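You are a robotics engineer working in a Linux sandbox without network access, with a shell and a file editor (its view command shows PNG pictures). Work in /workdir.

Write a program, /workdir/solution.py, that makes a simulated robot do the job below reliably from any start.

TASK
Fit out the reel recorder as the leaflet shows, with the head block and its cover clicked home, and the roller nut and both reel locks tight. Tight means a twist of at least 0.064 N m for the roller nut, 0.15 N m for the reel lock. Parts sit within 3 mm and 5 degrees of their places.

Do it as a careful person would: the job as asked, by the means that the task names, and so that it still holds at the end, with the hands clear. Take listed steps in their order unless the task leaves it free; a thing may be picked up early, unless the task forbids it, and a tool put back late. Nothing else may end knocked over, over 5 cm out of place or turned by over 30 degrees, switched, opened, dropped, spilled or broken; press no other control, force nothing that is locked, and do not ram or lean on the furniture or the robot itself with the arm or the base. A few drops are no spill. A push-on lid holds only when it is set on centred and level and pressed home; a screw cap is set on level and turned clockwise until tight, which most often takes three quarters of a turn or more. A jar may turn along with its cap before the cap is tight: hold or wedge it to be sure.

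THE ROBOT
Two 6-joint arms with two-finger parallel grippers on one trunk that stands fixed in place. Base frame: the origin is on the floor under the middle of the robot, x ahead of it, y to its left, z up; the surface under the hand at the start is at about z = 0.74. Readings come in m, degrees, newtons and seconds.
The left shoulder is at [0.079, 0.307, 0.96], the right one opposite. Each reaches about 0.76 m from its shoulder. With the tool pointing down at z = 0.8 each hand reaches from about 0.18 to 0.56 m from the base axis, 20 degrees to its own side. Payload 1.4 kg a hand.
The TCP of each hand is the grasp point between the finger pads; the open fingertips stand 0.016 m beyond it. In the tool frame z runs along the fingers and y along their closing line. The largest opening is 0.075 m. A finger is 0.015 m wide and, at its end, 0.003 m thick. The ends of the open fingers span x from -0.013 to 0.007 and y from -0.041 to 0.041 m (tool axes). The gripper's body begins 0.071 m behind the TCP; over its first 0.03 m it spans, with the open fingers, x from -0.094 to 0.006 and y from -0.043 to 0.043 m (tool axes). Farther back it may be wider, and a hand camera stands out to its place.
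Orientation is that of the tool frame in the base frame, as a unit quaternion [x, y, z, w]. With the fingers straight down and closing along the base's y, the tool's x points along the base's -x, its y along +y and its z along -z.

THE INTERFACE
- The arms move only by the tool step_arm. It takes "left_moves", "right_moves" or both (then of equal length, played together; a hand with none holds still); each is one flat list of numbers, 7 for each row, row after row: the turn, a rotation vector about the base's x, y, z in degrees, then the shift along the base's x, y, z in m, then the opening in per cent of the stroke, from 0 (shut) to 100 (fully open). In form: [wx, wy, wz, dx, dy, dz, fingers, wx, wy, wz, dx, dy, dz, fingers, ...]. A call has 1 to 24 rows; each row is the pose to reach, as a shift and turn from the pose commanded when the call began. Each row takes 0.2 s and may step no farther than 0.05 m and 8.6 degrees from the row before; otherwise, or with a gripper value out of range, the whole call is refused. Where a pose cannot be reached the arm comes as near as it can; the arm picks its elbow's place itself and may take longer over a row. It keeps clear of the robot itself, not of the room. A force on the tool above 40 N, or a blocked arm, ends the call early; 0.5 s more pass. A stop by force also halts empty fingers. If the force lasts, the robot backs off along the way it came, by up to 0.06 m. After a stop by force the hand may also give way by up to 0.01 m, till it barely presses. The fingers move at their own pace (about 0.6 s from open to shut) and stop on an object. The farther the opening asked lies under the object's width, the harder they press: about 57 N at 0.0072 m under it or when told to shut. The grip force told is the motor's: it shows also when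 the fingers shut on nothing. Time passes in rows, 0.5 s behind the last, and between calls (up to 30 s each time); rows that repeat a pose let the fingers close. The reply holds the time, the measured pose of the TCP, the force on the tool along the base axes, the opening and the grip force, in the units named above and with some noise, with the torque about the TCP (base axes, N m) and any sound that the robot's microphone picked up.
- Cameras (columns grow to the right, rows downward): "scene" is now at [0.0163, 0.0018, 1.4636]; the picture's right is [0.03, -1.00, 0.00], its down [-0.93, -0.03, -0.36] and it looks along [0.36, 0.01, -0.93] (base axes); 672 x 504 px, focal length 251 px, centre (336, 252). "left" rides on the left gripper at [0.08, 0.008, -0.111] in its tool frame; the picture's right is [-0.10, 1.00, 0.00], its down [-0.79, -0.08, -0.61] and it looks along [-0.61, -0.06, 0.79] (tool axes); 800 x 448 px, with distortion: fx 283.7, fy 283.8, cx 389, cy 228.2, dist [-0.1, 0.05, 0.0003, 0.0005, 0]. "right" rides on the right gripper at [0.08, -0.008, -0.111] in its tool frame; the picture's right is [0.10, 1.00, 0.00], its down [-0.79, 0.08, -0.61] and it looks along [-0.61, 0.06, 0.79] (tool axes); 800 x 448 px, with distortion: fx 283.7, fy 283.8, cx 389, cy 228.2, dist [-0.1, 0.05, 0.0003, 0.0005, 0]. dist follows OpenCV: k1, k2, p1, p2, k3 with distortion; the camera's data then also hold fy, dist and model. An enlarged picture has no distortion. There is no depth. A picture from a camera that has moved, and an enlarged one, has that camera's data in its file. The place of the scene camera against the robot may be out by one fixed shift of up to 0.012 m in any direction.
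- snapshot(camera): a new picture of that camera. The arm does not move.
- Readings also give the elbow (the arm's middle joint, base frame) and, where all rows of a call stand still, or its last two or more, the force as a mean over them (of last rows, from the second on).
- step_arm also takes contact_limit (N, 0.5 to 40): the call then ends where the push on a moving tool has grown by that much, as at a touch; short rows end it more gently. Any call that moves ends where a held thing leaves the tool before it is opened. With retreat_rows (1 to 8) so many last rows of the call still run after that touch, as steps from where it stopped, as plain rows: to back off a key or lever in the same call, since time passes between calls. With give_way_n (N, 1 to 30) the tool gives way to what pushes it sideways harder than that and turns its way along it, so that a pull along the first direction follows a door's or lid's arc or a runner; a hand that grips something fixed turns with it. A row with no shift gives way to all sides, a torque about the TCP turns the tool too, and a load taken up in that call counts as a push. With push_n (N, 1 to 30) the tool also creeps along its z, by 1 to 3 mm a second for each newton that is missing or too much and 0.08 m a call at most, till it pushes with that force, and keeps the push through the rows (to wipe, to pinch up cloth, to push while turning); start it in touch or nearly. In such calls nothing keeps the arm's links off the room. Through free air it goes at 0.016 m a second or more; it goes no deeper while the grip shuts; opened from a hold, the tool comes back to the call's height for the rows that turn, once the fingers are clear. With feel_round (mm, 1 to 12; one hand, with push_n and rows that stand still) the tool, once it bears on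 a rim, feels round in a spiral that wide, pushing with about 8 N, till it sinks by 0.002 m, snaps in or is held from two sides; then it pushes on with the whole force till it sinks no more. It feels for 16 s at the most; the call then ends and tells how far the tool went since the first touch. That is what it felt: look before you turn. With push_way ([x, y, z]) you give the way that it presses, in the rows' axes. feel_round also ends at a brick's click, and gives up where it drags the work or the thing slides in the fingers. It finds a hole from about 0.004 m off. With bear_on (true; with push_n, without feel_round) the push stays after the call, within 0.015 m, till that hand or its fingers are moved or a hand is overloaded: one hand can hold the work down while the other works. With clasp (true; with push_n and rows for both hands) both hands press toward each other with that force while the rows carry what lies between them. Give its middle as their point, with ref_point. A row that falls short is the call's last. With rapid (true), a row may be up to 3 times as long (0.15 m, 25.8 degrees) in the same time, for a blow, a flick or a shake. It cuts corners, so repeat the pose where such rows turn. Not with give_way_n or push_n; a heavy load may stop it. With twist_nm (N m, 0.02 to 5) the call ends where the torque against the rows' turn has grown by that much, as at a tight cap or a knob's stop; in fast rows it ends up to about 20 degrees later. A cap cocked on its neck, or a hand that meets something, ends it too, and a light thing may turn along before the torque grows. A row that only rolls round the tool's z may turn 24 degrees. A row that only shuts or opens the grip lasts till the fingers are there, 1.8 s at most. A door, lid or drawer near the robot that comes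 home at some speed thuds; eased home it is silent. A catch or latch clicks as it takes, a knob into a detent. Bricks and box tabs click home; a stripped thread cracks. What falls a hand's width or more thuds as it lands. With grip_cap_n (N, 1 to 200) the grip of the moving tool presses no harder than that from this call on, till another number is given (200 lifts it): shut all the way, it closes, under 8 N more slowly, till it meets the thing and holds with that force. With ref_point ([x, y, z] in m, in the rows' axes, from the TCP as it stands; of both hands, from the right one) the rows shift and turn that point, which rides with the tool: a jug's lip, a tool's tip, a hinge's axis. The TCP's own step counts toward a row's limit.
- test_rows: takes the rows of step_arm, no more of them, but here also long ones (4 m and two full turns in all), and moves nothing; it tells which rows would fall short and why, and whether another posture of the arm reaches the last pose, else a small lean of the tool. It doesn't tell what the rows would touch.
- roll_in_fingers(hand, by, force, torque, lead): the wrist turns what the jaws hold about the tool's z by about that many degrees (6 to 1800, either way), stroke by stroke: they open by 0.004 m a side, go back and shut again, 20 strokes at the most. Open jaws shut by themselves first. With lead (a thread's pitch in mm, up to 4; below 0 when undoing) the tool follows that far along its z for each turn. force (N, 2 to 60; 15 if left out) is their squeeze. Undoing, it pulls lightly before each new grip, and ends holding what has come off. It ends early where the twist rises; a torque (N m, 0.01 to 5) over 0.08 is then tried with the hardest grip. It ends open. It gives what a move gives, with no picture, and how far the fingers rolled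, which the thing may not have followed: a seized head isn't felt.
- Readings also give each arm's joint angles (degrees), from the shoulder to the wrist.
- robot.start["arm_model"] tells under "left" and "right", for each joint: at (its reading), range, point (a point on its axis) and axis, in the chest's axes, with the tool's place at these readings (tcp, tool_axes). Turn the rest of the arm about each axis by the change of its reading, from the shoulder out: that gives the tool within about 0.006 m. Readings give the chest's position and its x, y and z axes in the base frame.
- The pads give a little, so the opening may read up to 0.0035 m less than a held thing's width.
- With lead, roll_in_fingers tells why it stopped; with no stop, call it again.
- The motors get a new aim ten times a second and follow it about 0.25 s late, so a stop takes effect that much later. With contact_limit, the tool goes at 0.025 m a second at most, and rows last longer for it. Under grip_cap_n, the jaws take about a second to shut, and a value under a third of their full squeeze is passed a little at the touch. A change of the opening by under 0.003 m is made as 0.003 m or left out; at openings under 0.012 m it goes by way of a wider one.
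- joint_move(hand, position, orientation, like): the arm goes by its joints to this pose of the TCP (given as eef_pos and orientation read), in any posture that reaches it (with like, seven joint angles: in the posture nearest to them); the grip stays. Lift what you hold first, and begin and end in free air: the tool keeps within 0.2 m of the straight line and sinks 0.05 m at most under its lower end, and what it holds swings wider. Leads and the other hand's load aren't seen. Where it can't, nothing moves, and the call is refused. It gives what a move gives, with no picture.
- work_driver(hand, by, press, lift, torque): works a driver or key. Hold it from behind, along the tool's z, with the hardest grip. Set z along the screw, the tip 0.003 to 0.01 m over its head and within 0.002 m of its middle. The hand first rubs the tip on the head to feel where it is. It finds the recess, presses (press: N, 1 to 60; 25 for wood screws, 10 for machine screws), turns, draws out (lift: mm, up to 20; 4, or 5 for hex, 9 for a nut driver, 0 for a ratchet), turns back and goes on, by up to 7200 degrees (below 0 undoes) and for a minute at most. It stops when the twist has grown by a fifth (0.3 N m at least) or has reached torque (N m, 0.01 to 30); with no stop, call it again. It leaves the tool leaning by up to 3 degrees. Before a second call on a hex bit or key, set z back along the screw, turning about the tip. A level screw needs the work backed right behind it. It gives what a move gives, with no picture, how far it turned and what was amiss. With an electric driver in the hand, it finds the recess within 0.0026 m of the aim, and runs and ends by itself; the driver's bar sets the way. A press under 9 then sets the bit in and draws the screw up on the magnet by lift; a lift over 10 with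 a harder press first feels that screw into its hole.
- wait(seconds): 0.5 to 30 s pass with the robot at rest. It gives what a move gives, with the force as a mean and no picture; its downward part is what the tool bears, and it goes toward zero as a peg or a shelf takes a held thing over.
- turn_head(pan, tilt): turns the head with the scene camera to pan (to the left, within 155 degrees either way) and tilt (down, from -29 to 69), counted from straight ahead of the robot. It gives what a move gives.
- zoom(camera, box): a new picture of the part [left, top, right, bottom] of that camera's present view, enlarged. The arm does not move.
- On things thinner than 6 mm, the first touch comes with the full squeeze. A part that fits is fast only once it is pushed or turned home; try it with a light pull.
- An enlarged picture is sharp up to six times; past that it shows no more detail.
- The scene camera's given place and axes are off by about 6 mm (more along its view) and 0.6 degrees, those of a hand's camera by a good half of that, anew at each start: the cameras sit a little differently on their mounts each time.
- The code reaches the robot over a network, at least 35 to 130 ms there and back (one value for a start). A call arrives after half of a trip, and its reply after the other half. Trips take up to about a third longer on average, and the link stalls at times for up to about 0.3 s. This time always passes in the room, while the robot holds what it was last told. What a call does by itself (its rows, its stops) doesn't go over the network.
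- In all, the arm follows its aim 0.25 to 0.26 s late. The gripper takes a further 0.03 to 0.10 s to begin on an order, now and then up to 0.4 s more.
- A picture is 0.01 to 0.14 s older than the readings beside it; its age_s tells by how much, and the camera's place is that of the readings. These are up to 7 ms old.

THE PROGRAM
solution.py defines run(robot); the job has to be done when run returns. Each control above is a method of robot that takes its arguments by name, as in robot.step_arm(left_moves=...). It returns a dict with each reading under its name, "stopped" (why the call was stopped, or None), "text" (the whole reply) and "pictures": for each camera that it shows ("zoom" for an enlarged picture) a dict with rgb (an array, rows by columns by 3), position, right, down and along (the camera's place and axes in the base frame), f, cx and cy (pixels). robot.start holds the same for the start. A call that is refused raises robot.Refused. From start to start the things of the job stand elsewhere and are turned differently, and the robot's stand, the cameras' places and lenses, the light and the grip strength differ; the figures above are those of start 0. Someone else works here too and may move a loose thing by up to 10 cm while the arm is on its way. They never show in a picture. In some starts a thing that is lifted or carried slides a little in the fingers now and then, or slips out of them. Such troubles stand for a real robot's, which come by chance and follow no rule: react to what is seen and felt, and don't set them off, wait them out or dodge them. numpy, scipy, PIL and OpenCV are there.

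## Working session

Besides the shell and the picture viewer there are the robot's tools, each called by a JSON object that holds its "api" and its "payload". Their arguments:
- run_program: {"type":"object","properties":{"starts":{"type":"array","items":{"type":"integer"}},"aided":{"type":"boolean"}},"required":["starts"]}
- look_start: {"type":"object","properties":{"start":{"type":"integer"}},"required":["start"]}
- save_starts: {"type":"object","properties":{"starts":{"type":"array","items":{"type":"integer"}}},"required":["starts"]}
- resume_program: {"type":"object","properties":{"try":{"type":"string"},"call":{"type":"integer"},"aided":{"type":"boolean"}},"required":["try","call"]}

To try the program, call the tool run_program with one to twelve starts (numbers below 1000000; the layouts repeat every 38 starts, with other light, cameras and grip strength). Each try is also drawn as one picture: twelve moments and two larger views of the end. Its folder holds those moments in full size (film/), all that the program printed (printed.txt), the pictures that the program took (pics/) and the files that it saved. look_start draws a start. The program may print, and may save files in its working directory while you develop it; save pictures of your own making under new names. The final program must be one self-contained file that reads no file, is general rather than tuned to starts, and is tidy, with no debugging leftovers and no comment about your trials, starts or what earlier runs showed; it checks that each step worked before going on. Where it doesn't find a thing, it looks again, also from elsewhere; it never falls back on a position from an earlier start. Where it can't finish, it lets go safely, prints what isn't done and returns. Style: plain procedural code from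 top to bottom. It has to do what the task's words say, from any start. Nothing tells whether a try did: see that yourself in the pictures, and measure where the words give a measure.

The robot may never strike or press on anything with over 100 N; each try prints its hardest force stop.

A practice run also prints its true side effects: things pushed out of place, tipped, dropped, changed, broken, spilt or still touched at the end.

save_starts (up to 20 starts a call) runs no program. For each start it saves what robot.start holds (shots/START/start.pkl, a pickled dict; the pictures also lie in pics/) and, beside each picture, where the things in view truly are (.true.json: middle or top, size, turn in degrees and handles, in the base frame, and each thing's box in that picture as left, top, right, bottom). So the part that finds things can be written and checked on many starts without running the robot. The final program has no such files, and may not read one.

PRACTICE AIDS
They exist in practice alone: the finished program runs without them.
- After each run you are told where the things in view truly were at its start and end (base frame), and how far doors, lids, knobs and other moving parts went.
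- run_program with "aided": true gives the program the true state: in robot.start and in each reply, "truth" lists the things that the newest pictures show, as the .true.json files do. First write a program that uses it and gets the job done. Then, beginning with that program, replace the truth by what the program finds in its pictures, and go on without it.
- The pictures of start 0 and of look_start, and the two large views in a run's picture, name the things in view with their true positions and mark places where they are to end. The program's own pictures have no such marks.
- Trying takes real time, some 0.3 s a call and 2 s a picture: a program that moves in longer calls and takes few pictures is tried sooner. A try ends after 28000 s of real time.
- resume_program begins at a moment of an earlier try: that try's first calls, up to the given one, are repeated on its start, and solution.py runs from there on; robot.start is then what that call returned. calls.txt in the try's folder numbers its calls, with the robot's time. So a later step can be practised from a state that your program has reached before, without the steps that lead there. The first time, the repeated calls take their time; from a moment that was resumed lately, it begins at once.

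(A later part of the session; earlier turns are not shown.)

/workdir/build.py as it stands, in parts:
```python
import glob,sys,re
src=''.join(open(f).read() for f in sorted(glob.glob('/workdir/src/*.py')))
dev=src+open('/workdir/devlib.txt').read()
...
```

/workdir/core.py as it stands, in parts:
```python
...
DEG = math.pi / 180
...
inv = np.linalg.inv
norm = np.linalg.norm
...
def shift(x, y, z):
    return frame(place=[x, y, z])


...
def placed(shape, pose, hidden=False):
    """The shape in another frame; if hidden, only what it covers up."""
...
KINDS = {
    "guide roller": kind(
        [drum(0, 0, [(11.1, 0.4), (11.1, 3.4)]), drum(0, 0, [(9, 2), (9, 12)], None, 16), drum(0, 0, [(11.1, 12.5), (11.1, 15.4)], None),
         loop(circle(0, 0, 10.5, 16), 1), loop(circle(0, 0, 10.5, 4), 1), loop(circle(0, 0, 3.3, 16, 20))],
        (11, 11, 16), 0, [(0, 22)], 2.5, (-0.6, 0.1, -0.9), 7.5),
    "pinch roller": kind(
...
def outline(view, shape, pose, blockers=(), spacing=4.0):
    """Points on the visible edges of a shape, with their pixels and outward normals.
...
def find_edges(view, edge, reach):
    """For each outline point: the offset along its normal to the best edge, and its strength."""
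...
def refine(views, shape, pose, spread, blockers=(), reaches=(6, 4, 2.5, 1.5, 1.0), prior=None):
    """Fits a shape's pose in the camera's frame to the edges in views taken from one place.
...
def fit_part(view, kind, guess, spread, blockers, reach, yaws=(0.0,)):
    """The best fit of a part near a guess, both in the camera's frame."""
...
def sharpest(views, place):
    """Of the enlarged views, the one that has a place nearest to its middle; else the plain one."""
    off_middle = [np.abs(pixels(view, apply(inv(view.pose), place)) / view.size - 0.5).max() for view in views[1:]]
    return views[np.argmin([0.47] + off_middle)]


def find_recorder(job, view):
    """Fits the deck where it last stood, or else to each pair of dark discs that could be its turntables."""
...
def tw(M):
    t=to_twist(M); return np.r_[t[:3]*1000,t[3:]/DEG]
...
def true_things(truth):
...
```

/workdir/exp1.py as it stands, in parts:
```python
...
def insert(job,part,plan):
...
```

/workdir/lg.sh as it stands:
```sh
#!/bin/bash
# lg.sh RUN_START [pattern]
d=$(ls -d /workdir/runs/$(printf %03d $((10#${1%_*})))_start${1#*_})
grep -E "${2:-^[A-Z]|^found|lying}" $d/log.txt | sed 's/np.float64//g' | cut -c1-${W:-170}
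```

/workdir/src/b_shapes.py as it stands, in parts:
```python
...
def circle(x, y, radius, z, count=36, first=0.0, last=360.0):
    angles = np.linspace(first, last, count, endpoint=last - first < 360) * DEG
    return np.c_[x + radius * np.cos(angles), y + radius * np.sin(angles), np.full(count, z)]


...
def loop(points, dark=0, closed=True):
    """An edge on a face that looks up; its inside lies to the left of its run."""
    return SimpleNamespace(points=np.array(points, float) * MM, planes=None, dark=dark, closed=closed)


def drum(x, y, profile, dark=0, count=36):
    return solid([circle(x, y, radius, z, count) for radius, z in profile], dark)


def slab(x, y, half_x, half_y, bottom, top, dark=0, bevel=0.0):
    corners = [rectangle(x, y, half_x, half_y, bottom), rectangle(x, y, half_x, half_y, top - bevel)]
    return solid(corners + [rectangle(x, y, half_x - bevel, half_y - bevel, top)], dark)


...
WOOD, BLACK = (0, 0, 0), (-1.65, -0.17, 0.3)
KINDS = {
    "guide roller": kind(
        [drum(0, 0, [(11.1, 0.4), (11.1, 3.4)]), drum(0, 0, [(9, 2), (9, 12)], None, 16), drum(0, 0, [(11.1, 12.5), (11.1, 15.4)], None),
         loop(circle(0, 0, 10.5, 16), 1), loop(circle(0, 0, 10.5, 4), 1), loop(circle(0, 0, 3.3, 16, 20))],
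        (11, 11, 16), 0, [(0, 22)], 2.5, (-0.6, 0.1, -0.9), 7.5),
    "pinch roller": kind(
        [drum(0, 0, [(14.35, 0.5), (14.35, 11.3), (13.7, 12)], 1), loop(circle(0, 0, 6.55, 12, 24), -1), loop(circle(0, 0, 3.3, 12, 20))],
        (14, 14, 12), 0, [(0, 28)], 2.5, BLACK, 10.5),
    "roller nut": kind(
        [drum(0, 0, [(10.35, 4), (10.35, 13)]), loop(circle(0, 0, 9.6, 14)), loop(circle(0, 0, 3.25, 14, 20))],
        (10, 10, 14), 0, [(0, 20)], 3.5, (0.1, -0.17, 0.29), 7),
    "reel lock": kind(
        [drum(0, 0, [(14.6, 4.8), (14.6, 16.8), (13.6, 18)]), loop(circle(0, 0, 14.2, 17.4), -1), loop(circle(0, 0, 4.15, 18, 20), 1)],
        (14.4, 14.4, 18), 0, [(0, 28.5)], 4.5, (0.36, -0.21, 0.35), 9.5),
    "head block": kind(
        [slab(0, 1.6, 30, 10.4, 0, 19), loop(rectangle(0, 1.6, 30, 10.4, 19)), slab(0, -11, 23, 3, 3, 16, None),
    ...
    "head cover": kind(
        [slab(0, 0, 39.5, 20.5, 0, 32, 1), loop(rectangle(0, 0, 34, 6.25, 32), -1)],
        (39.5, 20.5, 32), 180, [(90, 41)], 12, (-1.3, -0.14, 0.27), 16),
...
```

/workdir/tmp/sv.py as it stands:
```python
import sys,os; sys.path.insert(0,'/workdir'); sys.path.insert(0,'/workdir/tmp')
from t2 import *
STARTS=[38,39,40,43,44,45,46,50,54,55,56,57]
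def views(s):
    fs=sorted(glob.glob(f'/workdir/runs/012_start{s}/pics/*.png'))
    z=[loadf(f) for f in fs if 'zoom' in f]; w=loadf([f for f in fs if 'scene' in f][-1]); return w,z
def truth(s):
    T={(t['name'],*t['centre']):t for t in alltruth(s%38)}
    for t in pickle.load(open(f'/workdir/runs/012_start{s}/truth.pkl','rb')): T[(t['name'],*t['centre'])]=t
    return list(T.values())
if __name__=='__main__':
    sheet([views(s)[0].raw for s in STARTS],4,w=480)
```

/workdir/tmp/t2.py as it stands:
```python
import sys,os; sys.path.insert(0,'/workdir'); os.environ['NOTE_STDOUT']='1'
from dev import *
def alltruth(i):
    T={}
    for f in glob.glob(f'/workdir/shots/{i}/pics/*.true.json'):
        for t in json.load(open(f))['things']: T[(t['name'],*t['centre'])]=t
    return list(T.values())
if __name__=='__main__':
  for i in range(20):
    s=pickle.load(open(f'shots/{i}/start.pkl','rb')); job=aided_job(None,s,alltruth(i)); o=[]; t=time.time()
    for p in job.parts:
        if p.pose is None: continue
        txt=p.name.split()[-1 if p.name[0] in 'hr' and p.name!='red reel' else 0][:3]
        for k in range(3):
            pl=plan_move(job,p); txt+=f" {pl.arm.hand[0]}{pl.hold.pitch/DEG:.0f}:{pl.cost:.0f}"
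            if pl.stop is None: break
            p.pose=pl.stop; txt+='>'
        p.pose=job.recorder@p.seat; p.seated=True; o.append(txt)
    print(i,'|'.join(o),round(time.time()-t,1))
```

View /workdir/tmp/m.png

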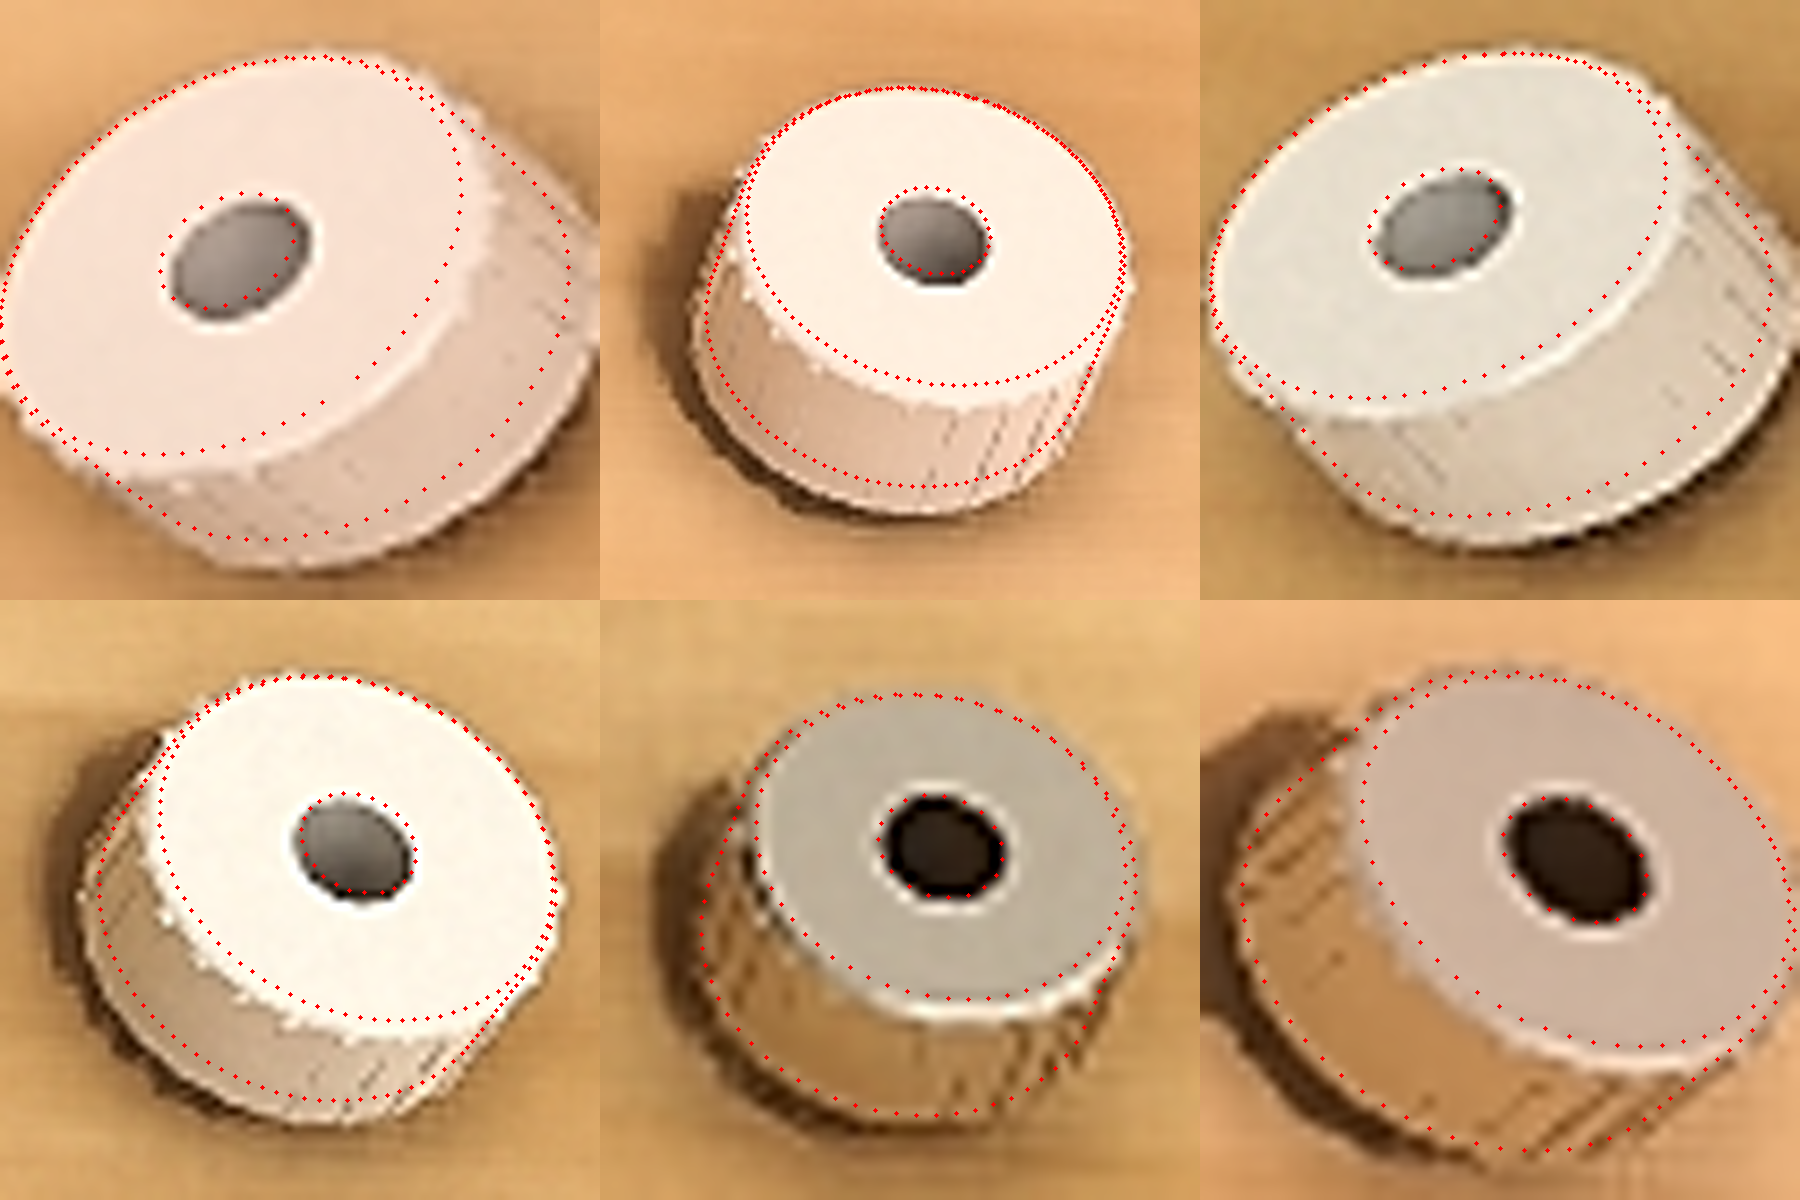

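```bash
cd /workdir/tmp && cat > sv7.py <<'EOF'
from sv import *
import core
core.note=lambda *a:None
def scaled(shape,k,kz=1):
    S=np.diag([k,k,kz,1.]); out=placed(shape,S)
    for p in out:
        if p.planes is not None: p.planes=p.planes/norm(p.planes[:,:3],axis=1)[:,None]
    return out
def score(v,shape,pose):
    e=outline(v,shape,pose,(),2); o,s=find_edges(v,e,2.0)
    return np.mean(np.tanh(np.maximum(s,0)/0.15)/(1+(o/0.5)**2))
D={n:[] for n in KINDS}
for s in (38,39,40,45,46,54,55,57):
    w,z=views(s); T=truth(s); job=SimpleNamespace(table=0.74,recorder=None,parts=[]); V=[w]+z
    R=find_recorder(job,w); rec=[t for t in T if t['name']=='reel recorder'][0]; off=R[:3,3]-[*rec['centre'][:2],0.81]
    for n,P in true_things(T):
        kind=KINDS[n]; P=shift(*off)@P; v=sharpest(V,P[:3,3]); into=inv(v.pose)
        if v is w: continue
        f=fit_part(v,kind,into@P,[0.01,0.01,0.001,0.003,0.003,0.06],[],0.015,np.arange(0,kind.period or 1e-9,6*DEG))
        if f.share>0.6 and norm(tw(inv(into@P)@f.pose)[:2])<14: D[n].append((v,f.pose))
for n,L in D.items():
    if 'reel' in n[-4:]: ks=(0.98,0.99,1,1.01,1.02)
    else: ks=(0.96,0.98,1,1.02,1.04,1.06,1.08)
    row=[]
    for k in ks:
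        sh=scaled(KINDS[n].shape,k,1)
        row.append(np.mean([score(v,sh,refine([v],sh,P,[0.01,0.01,0.0003,0.002,0.002,0.03 if KINDS[n].period else 1e-4],(),(1.0,0.6,0.4)).pose) for v,P in L[:10]]))
    print(n,len(L),dict(zip(ks,np.round(row,2).tolist())))
EOF
python3 sv7.py
```

```text
guide roller 17 {0.96: 0.34, 0.98: 0.36, 1: 0.42, 1.02: 0.49, 1.04: 0.56, 1.06: 0.55, 1.08: 0.5}
pinch roller 9 {0.96: 0.37, 0.98: 0.54, 1: 0.78, 1.02: 0.7, 1.04: 0.52, 1.06: 0.41, 1.08: 0.34}
roller nut 8 {0.96: 0.37, 0.98: 0.39, 1: 0.43, 1.02: 0.47, 1.04: 0.52, 1.06: 0.51, 1.08: 0.46}
reel lock 17 {0.96: 0.28, 0.98: 0.31, 1: 0.36, 1.02: 0.45, 1.04: 0.57, 1.06: 0.67, 1.08: 0.6}
head block 9 {0.96: 0.51, 0.98: 0.59, 1: 0.74, 1.02: 0.62, 1.04: 0.51, 1.06: 0.45, 1.08: 0.38}
head cover 9 {0.96: 0.52, 0.98: 0.63, 1: 0.62, 1.02: 0.47, 1.04: 0.38, 1.06: 0.29, 1.08: 0.24}
red reel 8 {0.98: 0.31, 0.99: 0.47, 1: 0.69, 1.01: 0.42, 1.02: 0.34}
blue reel 8 {0.98: 0.28, 0.99: 0.47, 1: 0.7, 1.01: 0.46, 1.02: 0.3}
```

```bash
cd /workdir && cat > ed.py <<'EOF'
def sub(path, old, new):
    path='/workdir/src/'+path if not path.startswith('/') else path
    s=open(path).read()
    assert s.count(old)==1,(path,old[:70],s.count(old))
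    open(path,'w').write(s.replace(old,new))
def between(path, a, b, new):
    path='/workdir/src/'+path if not path.startswith('/') else path
    s=open(path).read(); i=s.index(a); j=s.index(b,i) if b else len(s)
    open(path,'w').write(s[:i]+new+s[j:])
A,B,C,D,E,F,G,H,I,J='a_geometry.py b_shapes.py c_vision.py d_arm.py e_motion.py f_looking.py g_planning.py h_survey.py i_handling.py j_job.py'.split()
EOF
python3 - <<'EOF'
import sys; sys.path.insert(0,'/workdir')
from ed import *
between(B,'    "guide roller": kind(','    "head block": kind(','''    "guide roller": kind(
        [drum(0, 0, [(11.33, 0.3), (11.33, 3.2)]), drum(0, 0, [(9.2, 2), (9.2, 12)], None, 16), drum(0, 0, [(11.3, 12.5), (11.3, 15.4)], None),
         loop(circle(0, 0, 10.75, 16), 1), loop(circle(0, 0, 10.75, 3.85), 1), loop(circle(0, 0, 3.35, 16, 20))],
        (11, 11, 16), 0, [(0, 22)], 2.5, (-0.6, 0.1, -0.9), 7.5),
    "pinch roller": kind(
        [drum(0, 0, [(14.42, 0.5), (14.42, 11.3), (13.7, 12)], 1), loop(circle(0, 0, 6.6, 12, 24), -1), loop(circle(0, 0, 3.35, 12, 20))],
        (14, 14, 12), 0, [(0, 28)], 2.5, BLACK, 10.5),
    "roller nut": kind(
        [drum(0, 0, [(10.6, 3.8), (10.6, 13)]), loop(circle(0, 0, 9.85, 14)), loop(circle(0, 0, 3.35, 14, 20))],
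        (10, 10, 14), 0, [(0, 20)], 3.5, (0.1, -0.17, 0.29), 7),
    "reel lock": kind(
        [drum(0, 0, [(15.25, 4.1), (15.25, 16.8), (14.3, 18)]), loop(circle(0, 0, 14.85, 17.4), -1), loop(circle(0, 0, 4.35, 18, 20), 1)],
        (15, 15, 18), 0, [(0, 29)], 4.5, (0.36, -0.21, 0.35), 9.5),
''')
sub(B,"slab(0, 0, 39.5, 20.5, 0, 32, 1)","slab(0, 0, 39.4, 20.4, 0.3, 32, 1, 0.6)")
EOF
python3 build.py dev && cd tmp && timeout 560 python3 sv4.py 2>&1 | grep -v rec | cut -c1-230
```

```text
   roller 0.93[5,-0] 0.91[4,0] 0.02 | roller 0.99[3,-0] 0.25 0.16 0.13 0.04 | er nut 0.84[5,-0] 0.46 0.42 0.35 0.11 | l lock 0.99[2,-0] 0.98[4,0] 0.67 0.25 0.06 |  block 0.97[5,1] |  cover 0.97[4,1] 0.32 0.26 0.19 0.04 | d reel 0.
   roller 0.87[3,-0] 0.86[3,0] 0.01 | roller 0.94[4,-0] 0.42 0.34 0.27 0.21 | er nut 0.95[4,0] 0.45 0.38 0.37 0.04 | l lock 0.99[6,0] 0.95[4,0] 0.61 0.50 0.29 |  block 0.93[4,1] |  cover 0.94[3,0] 0.94[3,1] 0.28 0.24 0.14 | d reel
   roller 0.88[7,-0] 0.74[3,-0] 0.01 | roller 0.99[4,-0] 0.38 0.31 0.26 0.14 | er nut 0.98[8,0] 0.44 0.44 0.43 0.06 | l lock 0.99[6,-0] 0.98[9,-0] 0.52 0.48 0.19 |  block 0.98[6,-1] |  cover 0.91[7,-0] 0.38 0.25 0.19 0.05 | d reel
   roller 0.93[6,0] 0.89[10,-0] 0.01 | roller 1.00[9,-0] 0.36 0.32 0.25 0.04 | er nut 0.97[11,-0] 0.46 0.40 0.28 0.07 | l lock 0.98[5,0] 0.97[10,0] 0.57 0.48 0.19 |  block 0.96[6,-2] |  cover 0.99[9,-1] 0.55 0.28 0.05 0.04 | d ree
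   roller 0.93[10,0] 0.88[8,0] 0.01 | roller 1.00[11,-0] 0.32 0.30 0.28 0.17 | er nut 0.98[6,-0] 0.52 0.40 0.37 0.07 | l lock 0.99[7,-0] 0.93[6,0] 0.55 0.21 0.07 |  block 0.97[7,-0] |  cover 0.96[6,1] 0.36 0.27 0.25 0.20 | d reel 
   roller 0.89[4,0] 0.88[1,0] 0.01 | roller 0.96[1,-0] 0.49 0.32 0.29 0.08 | er nut 0.97[7,0] 0.56 0.54 0.46 0.05 | l lock 0.99[0,0] 0.95[5,-0] 0.56 0.49 0.17 |  block 0.96[1,-0] |  cover 0.95[5,-1] 0.26 0.21 0.07 0.06 | d reel 0.
   roller 0.91[12,0] 0.51[5,-0] 0.01 | roller 0.99[11,0] 0.30 0.18 0.17 0.15 | er nut 0.96[8,-0] 0.46 0.46 0.42 0.41 | l lock 0.99[11,-0] 0.99[7,0] 0.38 0.20 0.07 |  block 0.98[4,0] |  cover 0.85[5,1] 0.32 0.27 0.18 0.04 | d reel 
   roller 0.93[8,0] 0.90[19,-0] 0.01 | roller 0.98[16,-0] 0.38 0.30 0.20 0.17 | er nut 0.97[9,0] 0.59 0.44 0.43 0.05 | l lock 1.00[4,-0] 0.93[20,-0] 0.45 0.33 0.33 |  block 0.97[8,-0] |  cover 0.89[7,0] 0.28 0.24 0.13 0.05 | d ree
   roller 0.96[2,0] 0.94[2,-0] 0.01 | roller 0.98[6,-0] 0.55 0.45 0.32 0.23 | er nut 0.90[1,-0] 0.52 0.51 0.37 0.06 | l lock 0.97[2,0] 0.95[2,-0] 0.44 0.27 0.25 |  block 0.90[6,-180] |  cover 0.91[2,0] 0.37 0.32 0.28 0.05 | d reel
   roller 0.91[3,-0] 0.89[5,-0] 0.01 | roller 0.99[4,-0] 0.40 0.25 0.23 0.16 | er nut 0.98[6,0] 0.50 0.49 0.45 0.03 | l lock 1.00[6,-0] 0.99[6,0] 0.68 0.52 0.20 |  block 0.98[4,-0] |  cover 1.00[7,0] 0.27 0.26 0.19 0.07 | d reel 0
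   roller 0.92[6,-0] 0.90[6,0] 0.02 | roller 0.99[10,-0] 0.38 0.36 0.28 0.15 | er nut 0.92[4,0] 0.46 0.42 0.40 0.08 | l lock 1.00[6,-0] 0.99[5,0] 0.54 0.15 0.04 |  block 0.98[6,-0] |  cover 0.91[9,0] 0.34 0.30 0.15 0.08 | d reel 0
   roller 0.89[3,-0] 0.69[2,0] 0.01 | roller 0.99[2,-0] 0.31 0.26 0.25 0.24 | er nut 0.95[2,-0] 0.46 0.45 0.44 0.04 | l lock 0.99[3,-0] 0.96[2,0] 0.63 0.40 0.25 |  block 0.95[1,-0] |  cover 0.98[2,-0] 0.28 0.24 0.12 0.07 | d reel 
```

{"api": "run_program", "payload": {"starts": [40,49,51,54]}}

```text
start 40: the program ran to its end; ended at 2174 s after 1380 calls; force stops 0; side effects: none; picture: runs/014_start40/film.png
truly, at the start (base frame, m): reel recorder middle [0.361, 0.02, 0.79], turned -90.0 degrees; guide roller middle [0.265, 0.331, 0.748], turned -139.0 degrees; guide roller middle [0.456, -0.426, 0.748], turned -131.0 degrees; rubber pinch roller middle [0.335, 0.402, 0.746], turned 122.0 degrees; red tape reel middle [0.441, -0.24, 0.746], turned -58.0 degrees; empty blue reel middle [0.42, 0.258, 0.746], turned -96.0 degrees; head block middle [0.535, 0.401, 0.749], turned -86.0 degrees; head cover middle [0.363, -0.51, 0.756], turned 48.0 degrees; reel lock middle [0.542, 0.193, 0.749], turned 113.0 degrees; reel lock middle [0.633, -0.391, 0.749], turned -51.0 degrees
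truly, at the end (base frame, m): reel recorder middle [0.361, 0.02, 0.79], turned -90.0 degrees; guide roller middle [0.299, 0.136, 0.822], turned -156.0 degrees; guide roller middle [0.299, -0.096, 0.822], turned -154.0 degrees; rubber pinch roller middle [0.287, -0.041, 0.82], turned 122.0 degrees; red tape reel middle [0.403, 0.095, 0.822], turned -81.0 degrees; empty blue reel middle [0.403, -0.056, 0.822], turned -87.0 degrees; head cover middle [0.295, 0.048, 0.826], turned 90.0 degrees; roller nut middle [0.287, -0.041, 0.833], turned -104.0 degrees; reel lock middle [0.403, 0.096, 0.837], turned -144.0 degrees; reel lock middle [0.403, -0.056, 0.837], turned 50.0 degrees
All parts are fitted.

start 49: the program ran to its end; ended at 846 s after 557 calls; force stops 0; side effects: none; picture: runs/014_start49/film.png
truly, at the start (base frame, m): reel recorder middle [0.399, 0.161, 0.79], turned 2.0 degrees; guide roller middle [0.324, 0.645, 0.748], turned 111.0 degrees; guide roller middle [0.501, -0.311, 0.748], turned -90.0 degrees; rubber pinch roller middle [0.335, 0.34, 0.746], turned 67.0 degrees; red tape reel middle [0.509, -0.138, 0.746], turned -94.0 degrees; empty blue reel middle [0.492, 0.371, 0.746], turned -101.0 degrees; head block middle [0.226, 0.518, 0.749], turned -174.0 degrees; head cover middle [0.253, -0.138, 0.756], turned 3.0 degrees; roller nut middle [0.533, 0.001, 0.747], turned -109.0 degrees; reel lock middle [0.521, 0.508, 0.749], turned -127.0 degrees; reel lock middle [0.372, -0.124, 0.749], turned 20.0 degrees
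truly, at the end (base frame, m): reel recorder middle [0.399, 0.161, 0.79], turned 2.0 degrees; guide roller middle [0.516, 0.103, 0.822], turned 89.0 degrees; guide roller middle [0.284, 0.096, 0.822], turned 35.0 degrees; rubber pinch roller middle [0.335, 0.34, 0.746], turned 67.0 degrees; red tape reel middle [0.509, -0.138, 0.746], turned -94.0 degrees; empty blue reel middle [0.492, 0.371, 0.746], turned -101.0 degrees; head block middle [0.373, 0.094, 0.826], turned 2.0 degrees; head cover middle [0.253, -0.138, 0.756], turned 3.0 degrees; roller nut middle [0.533, 0.001, 0.747], turned -109.0 degrees; reel lock middle [0.521, 0.508, 0.749], turned -127.0 degrees; reel lock middle [0.372, -0.124, 0.749], turned 20.0 degrees
Not done: head cover, pinch roller, roller nut, red reel, blue reel, reel lock, reel lock

start 51: the program ran to its end; ended at 447 s after 318 calls; force stops 0; side effects: none; picture: runs/014_start51/film.png
truly, at the start (base frame, m): reel recorder middle [0.351, 0.026, 0.79], turned -2.0 degrees; guide roller middle [0.648, 0.423, 0.748], turned -3.0 degrees; guide roller middle [0.205, -0.444, 0.748], turned -160.0 degrees; rubber pinch roller middle [0.571, 0.371, 0.746], turned 152.0 degrees; red tape reel middle [0.374, -0.219, 0.746], turned -88.0 degrees; empty blue reel middle [0.329, 0.277, 0.746], turned 44.0 degrees; head block middle [0.49, 0.403, 0.749], turned -90.0 degrees; head cover middle [0.339, -0.385, 0.756], turned -71.0 degrees; roller nut middle [0.459, -0.386, 0.747], turned 124.0 degrees; reel lock middle [0.554, 0.286, 0.749], turned 54.0 degrees; reel lock middle [0.498, -0.317, 0.749], turned 68.0 degrees
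truly, at the end (base frame, m): reel recorder middle [0.351, 0.026, 0.79], turned -2.0 degrees; guide roller middle [0.648, 0.423, 0.748], turned -3.0 degrees; guide roller middle [0.205, -0.444, 0.748], turned -160.0 degrees; rubber pinch roller middle [0.571, 0.371, 0.746], turned 152.0 degrees; red tape reel middle [0.374, -0.219, 0.746], turned -88.0 degrees; empty blue reel middle [0.329, 0.277, 0.746], turned 44.0 degrees; head block middle [0.49, 0.403, 0.749], turned -90.0 degrees; head cover middle [0.339, -0.385, 0.756], turned -71.0 degrees; roller nut middle [0.459, -0.386, 0.747], turned 124.0 degrees; reel lock middle [0.554, 0.286, 0.749], turned 54.0 degrees; reel lock middle [0.498, -0.317, 0.749], turned 68.0 degrees
Not done: guide roller, guide roller, head block, head cover, pinch roller, roller nut, red reel, blue reel, reel lock, reel lock

start 54: the program ran to its end; ended at 2482 s after 1793 calls; force stops 0; side effects: none; picture: runs/014_start54/film.png
truly, at the start (base frame, m): reel recorder middle [0.35, 0.022, 0.79], turned -85.0 degrees; guide roller middle [0.343, 0.392, 0.748], turned -1.0 degrees; guide roller middle [0.557, -0.162, 0.748], turned 158.0 degrees; rubber pinch roller middle [0.548, 0.489, 0.746], turned 83.0 degrees; red tape reel middle [0.423, -0.238, 0.746], turned -76.0 degrees; empty blue reel middle [0.393, 0.282, 0.746], turned -173.0 degrees; head block middle [0.538, 0.365, 0.749], turned 42.0 degrees; head cover middle [0.354, -0.468, 0.756], turned -109.0 degrees; roller nut middle [0.454, -0.376, 0.747], turned -172.0 degrees; reel lock middle [0.267, 0.238, 0.749], turned 93.0 degrees; reel lock middle [0.21, -0.18, 0.749], turned -32.0 degrees
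truly, at the end (base frame, m): reel recorder middle [0.35, 0.022, 0.79], turned -85.0 degrees; guide roller middle [0.278, 0.133, 0.822], turned -121.0 degrees; guide roller middle [0.297, -0.098, 0.822], turned -1.0 degrees; rubber pinch roller middle [0.28, -0.043, 0.82], turned -3.0 degrees; red tape reel middle [0.385, 0.101, 0.822], turned -82.0 degrees; empty blue reel middle [0.398, -0.049, 0.822], turned -88.0 degrees; head cover middle [0.282, 0.045, 0.826], turned 94.0 degrees; roller nut middle [0.281, -0.043, 0.833], turned 180.0 degrees; reel lock middle [0.385, 0.102, 0.837], turned 97.0 degrees; reel lock middle [0.21, -0.18, 0.749], turned -32.0 degrees
Not done: reel lock
```

```bash
cd /workdir && W=130 ./lg.sh 14_40 'PLAN|CONTACT|FITTED|STROKES|STEP|lying|lined|stroke|  press' | sed 's/[()]//g'
```

```text
PLAN guide roller left 0 1.4 False call 44
  lying guide roller [0.85] 192 match 0.08 [ 2.18  9.72  8.92 -0.83  0.04  0.  ] z 0.7489
  lying guide roller [0.92] 324 match 0.04 [ 0.44 -2.34 -4.73 -0.54 -0.23  0.  ] z 0.7442
  lined up 2 roll -70
CONTACT guide roller [ 2.88 -0.67  2.46  0.07 -0.6  -0.02]
  lined up 4 roll -70
CONTACT guide roller [ 0.21 -0.6  -5.79  0.58 -0.3  -0.77]
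  press 8 [ 0.08 -0.56 -0.36 -0.1   0.05  0.22] False
  press 14 [ 0.26 -0.83 -1.14 -0.12  0.02  0.26] False
FITTED guide roller 0.62 272 [-0.07  0.2   0.52 -0.29  0.05  0.  ] False
STEP guide roller True call 99 t 135.1 cpu 19
PLAN guide roller right 0 1.2 False call 99
  lying guide roller [0.66] 185 match 0.76 [ 0.67  6.84  3.92 -0.51  0.01  0.  ] z 0.7439
  lying guide roller [0.91] 335 match 0.41 [-1.1   0.54 -0.61 -0.78  0.33 -0.  ] z 0.7433
  lined up 3 roll 78
CONTACT guide roller [ 4.87 -0.7   2.48  0.18 -0.19 -1.4 ]
  lined up 6 roll 74
CONTACT guide roller [-0.51 -0.92 -7.54  0.62  1.03  2.16]
  press 8 [-0.57  0.56 -0.94  0.34  0.39 -0.11] False
  press 14 [-1.07  0.32 -1.72  0.33  0.51 -0.21] False
FITTED guide roller 0.73 273 [-0.35  0.49  2.73 -0.92 -0.6  -0.  ] False
  press 8 [-1.27 -0.87  1.55 -0.16  0.43  0.03] False
  press 14 [-1.53 -1.34  1.07 -0.19  0.51 -0.06] False
  press 20 [-3.54 -0.42 -0.56 -0.09  0.87  0.02] False
  press 26 [-5.74 -0.39 -3.57 -0.02  1.5  -0.04] False
FITTED guide roller 0.65 260 [-0.24  0.17 -0.5   0.23 -0.38 -0.  ] False
STEP guide roller True call 177 t 226.2 cpu 24
PLAN head block left 0 2.0 False call 177
  lying head block [0.98, 0.9] 325 match 0.6 [ 2.29 -2.45  1.54  0.15  0.08 -0.28] z 0.7415
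  lying head block [0.92, 0.85] 499 match 0.2 [-0.21 -0.09 -0.04 -0.13 -0.05 -0.09] z 0.7415
  lined up 3 roll 39
CONTACT head block [ 5.3   0.03  3.69  0.08 -1.05  0.13]
  lined up 3 roll 39
CONTACT head block [ 0.25 -0.66 -9.04  0.01  1.23  0.08]
  press 8 [ 0.22  0.75 -1.12  0.46  0.19  0.05] False
  press 14 [ 0.02  0.26 -2.33  0.43  0.2   0.03] False
  press 20 [ 0.57  0.04 -3.91  0.17  0.07  0.01] True
FITTED head block 0.74 448 [-0.52  0.    0.52 -0.34 -0.64 -0.09] True
STEP head block True call 233 t 294.0 cpu 29
PLAN head cover right 0 1.8 False call 233
  lying head cover [0.97] 323 match 0.81 [-0.14  7.68 -1.44  0.45  0.87  0.07] z 0.7386
  lying head cover [0.91] 457 match 0.88 [ 0.39  0.26  0.08  0.65  1.44 -0.06] z 0.7386
  lined up 3 roll -33
CONTACT head cover [ 3.28  0.62  1.07  0.4  -0.11 -0.05]
  lined up 7 roll -33
CONTACT head cover [ 0.26  0.73 -5.4   0.41  0.65 -0.03]
  press 8 [ 1.03 -0.55 -0.52  0.01 -0.23  0.21] False
  press 14 [ 0.91 -0.33 -1.32  0.08 -0.18  0.24] False
  press 20 [ 0.51 -0.47 -2.2   0.2  -0.19  0.15] False
  press 26 [ 0.    0.7  -4.66  0.4   0.01  0.1 ] True
FITTED head cover 0.93 423 [-0.19  0.36  0.29 -0.13 -0.09  0.15] True
STEP head cover True call 309 t 385.4 cpu 34
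PLAN pinch roller left 0 1.4 False call 309
  lying pinch roller [0.92] 189 match 0.59 [-1.42  5.33  2.35 -0.21 -0.07 -0.  ] z 0.7424
  lying pinch roller [0.9] 330 match 0.52 [ 0.64 -0.04  0.06 -0.26 -0.45 -0.  ] z 0.7424
  lined up 1 roll -78
CONTACT pinch roller [ 3.1  -0.2   0.99  0.17 -0.92 -0.18]
  lined up 3 roll -79
CONTACT pinch roller [ 0.34 -0.03 -8.53  0.35 -0.77  0.31]
  press 8 [ 0.16  0.15 -1.53 -0.11  0.11  0.2 ] False
  press 14 [ 0.42 -0.45 -2.31 -0.12  0.06  0.2 ] False
FITTED pinch roller 0.91 260 [ 0.68  0.55  1.52 -1.04  0.16  0.  ] False
  press 8 [ 1.08 -1.42  0.07 -0.41 -0.01  0.02] False
  press 14 [ 1.4  -1.38 -0.81 -0.44 -0.12  0.07] False
  press 20 [ 1.84 -1.16 -1.88 -0.45 -0.3  -0.01] False
  press 26 [ 5.16 -0.91 -6.1  -0.39 -1.08  0.01] False
FITTED pinch roller 0.89 258 [-0.11  0.66  1.41 -1.03  0.   -0.  ] False
STEP pinch roller True call 375 t 466.8 cpu 39
PLAN roller nut right 0 2.2 False call 375
  lying roller nut [0.92] 193 match 0.88 [-3.35  0.64  1.27 -0.48 -0.16 -0.  ] z 0.7413
  lying roller nut [0.96] 357 match 0.0 [-0.57 -1.14  0.59 -0.96 -0.1   0.  ] z 0.7419
  lined up 2 roll 71
CONTACT roller nut [ 4.53 -1.39  2.53 -0.11 -0.47 -1.23]
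  lined up 3 roll 69
CONTACT roller nut [ 0.08  0.18 -4.5   0.93  0.53  1.09]
  press 6 [ 0.8   1.44 -0.08  0.62 -0.11 -0.06] False
STROKES right 0 200 10.3
FITTED roller nut 0.8 337 [ 0.1  -0.27  7.61  1.64  0.21  0.  ] False
  stroke True turned 199 total 199 [-0.03, -0.16, 0.05] None
  stroke True turned 200 total 399 [-0.05, -0.13, 0.07] None
  stroke True turned 200 total 598 [-0.16, 0.07, 0.08] None
  stroke True turned 200 total 798 [-0.05, -0.13, 0.06] None
  stroke True turned 199 total 998 [-0.18, -0.07, 0.04] None
  stroke True turned 198 total 1196 [0.0, -0.12, 0.09] None
  stroke True turned 198 total 1394 [0.05, -0.12, 0.06] None
  stroke True turned 199 total 1593 [-0.17, 0.02, 0.04] None
  stroke True turned 199 total 1793 [0.01, -0.18, 0.06] None
  stroke True turned 199 total 1992 [0.01, -0.15, 0.08] None
  stroke False turned 180 total 2173 [-0.09, 0.07, -0.19] stopped in row 12 right hand: the torque grew by the amount asked; the
  stroke False turned 6 total 2179 [0.01, -0.02, -0.18] stopped in row 5 right hand: the torque grew by the amount asked; the co
FITTED roller nut 0.81 304 [ 0.15 -0.36  2.05  1.02  0.29  0.  ] False
STEP roller nut True call 525 t 791.5 cpu 45
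PLAN red reel right 18 4.2 False call 525
  lying red reel [0.94] 309 match 0.77 [ 1.86  1.9  -2.82 -0.26 -0.63  4.84] z 0.7372
  lying red reel [0.85] 434 match 0.66 [-0.22  0.28  0.7  -0.25 -0.57 -4.9 ] z 0.7379
  lined up 7 roll 30
CONTACT red reel [ 0.3  -0.85  0.39  0.73  4.02  7.81]
  lined up 7 roll 30
CONTACT red reel [-2.88  2.85  0.65  2.13  4.31  6.99]
  lined up 7 roll 30
CONTACT red reel [-1.97 -1.4   0.01  0.79  4.15  6.78]
  lined up 7 roll 30
CONTACT red reel [-3.71 -0.32 -0.33  1.    5.16  6.81]
  lined up 7 roll 30
  lined up 7 roll 29
CONTACT red reel [ -1.08   0.15 -21.57   1.47   3.56   6.63]
  lined up 7 roll 29
CONTACT red reel [ -1.24   0.39 -21.05   1.06   3.96   6.79]
  lined up 7 roll 29
CONTACT red reel [ -0.97   0.18 -21.06   1.29   3.64   7.21]
PLAN red reel right 18 4.2 False call 875
  lying red reel [0.92] 311 match 0.77 [-2.83 -0.33 -1.44 -0.24 -0.57 -4.39] z 0.7386
  lying red reel [0.86] 425 match 0.53 [ 0.57 -0.14 -0.27 -0.21 -0.43  0.31] z 0.7383
  lined up 7 roll 29
CONTACT red reel [ 1.11 -0.57  0.34  0.9   3.27  7.53]
  lined up 7 roll 29
CONTACT red reel [ -1.27   0.14 -22.46   1.26   4.81   7.2 ]
  press 8 [-1.14 -0.7  -1.69 -0.37  1.31  2.89] False
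  press 14 [-0.67  0.4  -3.2   0.18  0.92  2.95] False
FITTED red reel 0.82 390 [-1.19 -0.06  0.42 -0.37 -0.64  1.73] False
STEP red reel True call 992 t 1411.5 cpu 62
PLAN blue reel left 6 3.0 False call 992
  lying blue reel [0.94] 376 match 0.98 [-0.98  0.44 -0.41 -0.24 -0.16 -0.35] z 0.7396
  lying blue reel [0.82] 513 match 0.96 [ 0.67  0.5   0.38 -0.11 -0.34 -0.  ] z 0.74
  lined up 5 roll -42
CONTACT blue reel [ 3.02  1.37  1.05  0.27  0.62 -0.35]
  lined up 7 roll -43
CONTACT blue reel [  1.68   2.13 -13.12   1.3   -0.92  -0.25]
  press 8 [ 1.59  3.09 -0.64  0.49 -0.33 -0.03] False
  press 14 [ 1.63  3.22 -1.71  0.5  -0.43  0.02] False
FITTED blue reel 0.4 472 [-0.23  0.37  1.35  2.07 -0.89  3.13] False
STEP blue reel True call 1075 t 1509.6 cpu 67
PLAN reel lock left 0 2.7 False call 1075
  lying reel lock [0.89] 252 match 0.2 [-0.69  0.74  3.17 -0.38 -0.3  -0.  ] z 0.7432
  lying reel lock [0.81] 422 match 0.06 [-1.14 -1.64 -0.16 -0.2  -0.45  0.  ] z 0.743
  lined up 2 roll -66
CONTACT reel lock [ 2.89 -0.13  2.15  0.33 -0.29 -2.93]
  lined up 2 roll -70
CONTACT reel lock [ 0.68 -0.13 -5.41  0.98 -1.57  1.58]
  press 6 [ 0.24  0.82 -0.78  0.28 -0.06  0.22] False
STROKES left 0 200 9.8
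FITTED reel lock 0.95 347 [-0.2   0.65  9.33 -0.9  -0.9   0.  ] False
  stroke True turned 199 total 199 [-0.07, -0.18, 0.12] None
  stroke True turned 201 total 400 [-0.16, -0.28, 0.11] None
  stroke True turned 200 total 600 [0.08, 0.17, 0.16] None
  stroke True turned 199 total 799 [-0.02, 0.06, 0.11] None
  stroke True turned 200 total 999 [-0.06, -0.07, 0.06] None
  stroke True turned 199 total 1198 [-0.05, -0.09, 0.12] None
  stroke True turned 200 total 1398 [-0.08, 0.03, 0.11] None
  stroke True turned 202 total 1600 [-0.16, -0.06, 0.09] None
  stroke True turned 199 total 1799 [-0.2, -0.09, 0.14] None
  stroke True turned 199 total 1998 [-0.17, -0.12, 0.09] None
  stroke False turned 185 total 2183 [0.14, 0.12, -0.32] stopped in row 13 left hand: the torque grew by the amount asked; the c
  stroke False turned 7 total 2190 [0.02, -0.08, -0.42] stopped in row 5 left hand: the torque grew by the amount asked; the com
FITTED reel lock 0.95 314 [-0.05  0.55  1.64 -0.9  -0.97  0.  ] False
STEP reel lock True call 1216 t 1817.5 cpu 74
PLAN reel lock right 24 5.1 False call 1216
  lying reel lock [0.96] 227 match 0.85 [-0.96  3.16  0.48 -0.25  0.37 -0.  ] z 0.7405
  lying reel lock [0.94] 391 match 0.3 [-1.18  0.54  0.75 -0.04  0.42  0.  ] z 0.7412
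  lined up 2 roll -60
CONTACT reel lock [ 4.08  0.3   1.36 -0.13 -0.55  1.52]
  lined up 7 roll -58
CONTACT reel lock [ 0.35  0.23 -5.36  0.94 -0.53  0.34]
  press 6 [-1.39 -0.39 -0.63  0.24  0.04 -0.08] False
STROKES right 0 200 9.9
FITTED reel lock 0.91 318 [ 0.6   0.86  8.84 -1.16  0.31  0.  ] False
  stroke True turned 200 total 200 [-0.3, 0.15, 0.07] None
  stroke True turned 198 total 398 [-0.03, -0.19, 0.1] None
  stroke True turned 200 total 598 [-0.2, 0.09, 0.08] None
  stroke True turned 200 total 797 [-0.07, -0.03, 0.1] None
  stroke True turned 199 total 996 [-0.1, -0.2, 0.06] None
  stroke True turned 200 total 1196 [-0.14, -0.03, 0.1] None
  stroke True turned 200 total 1396 [-0.19, -0.05, 0.13] None
  stroke True turned 200 total 1595 [-0.33, 0.33, 0.1] None
  stroke True turned 199 total 1795 [-0.06, -0.05, 0.09] None
  stroke True turned 199 total 1994 [-0.27, 0.02, 0.06] None
  stroke False turned 174 total 2168 [0.04, 0.15, -0.24] stopped in row 12 right hand: the torque grew by the amount asked; the 
  stroke False turned 7 total 2176 [-0.16, 0.11, -0.34] stopped in row 5 right hand: the torque grew by the amount asked; the co
FITTED reel lock 0.9 309 [ 0.52  0.65  1.75 -1.1   0.42  0.  ] False
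STEP reel lock True call 1378 t 2165.2 cpu 82
```

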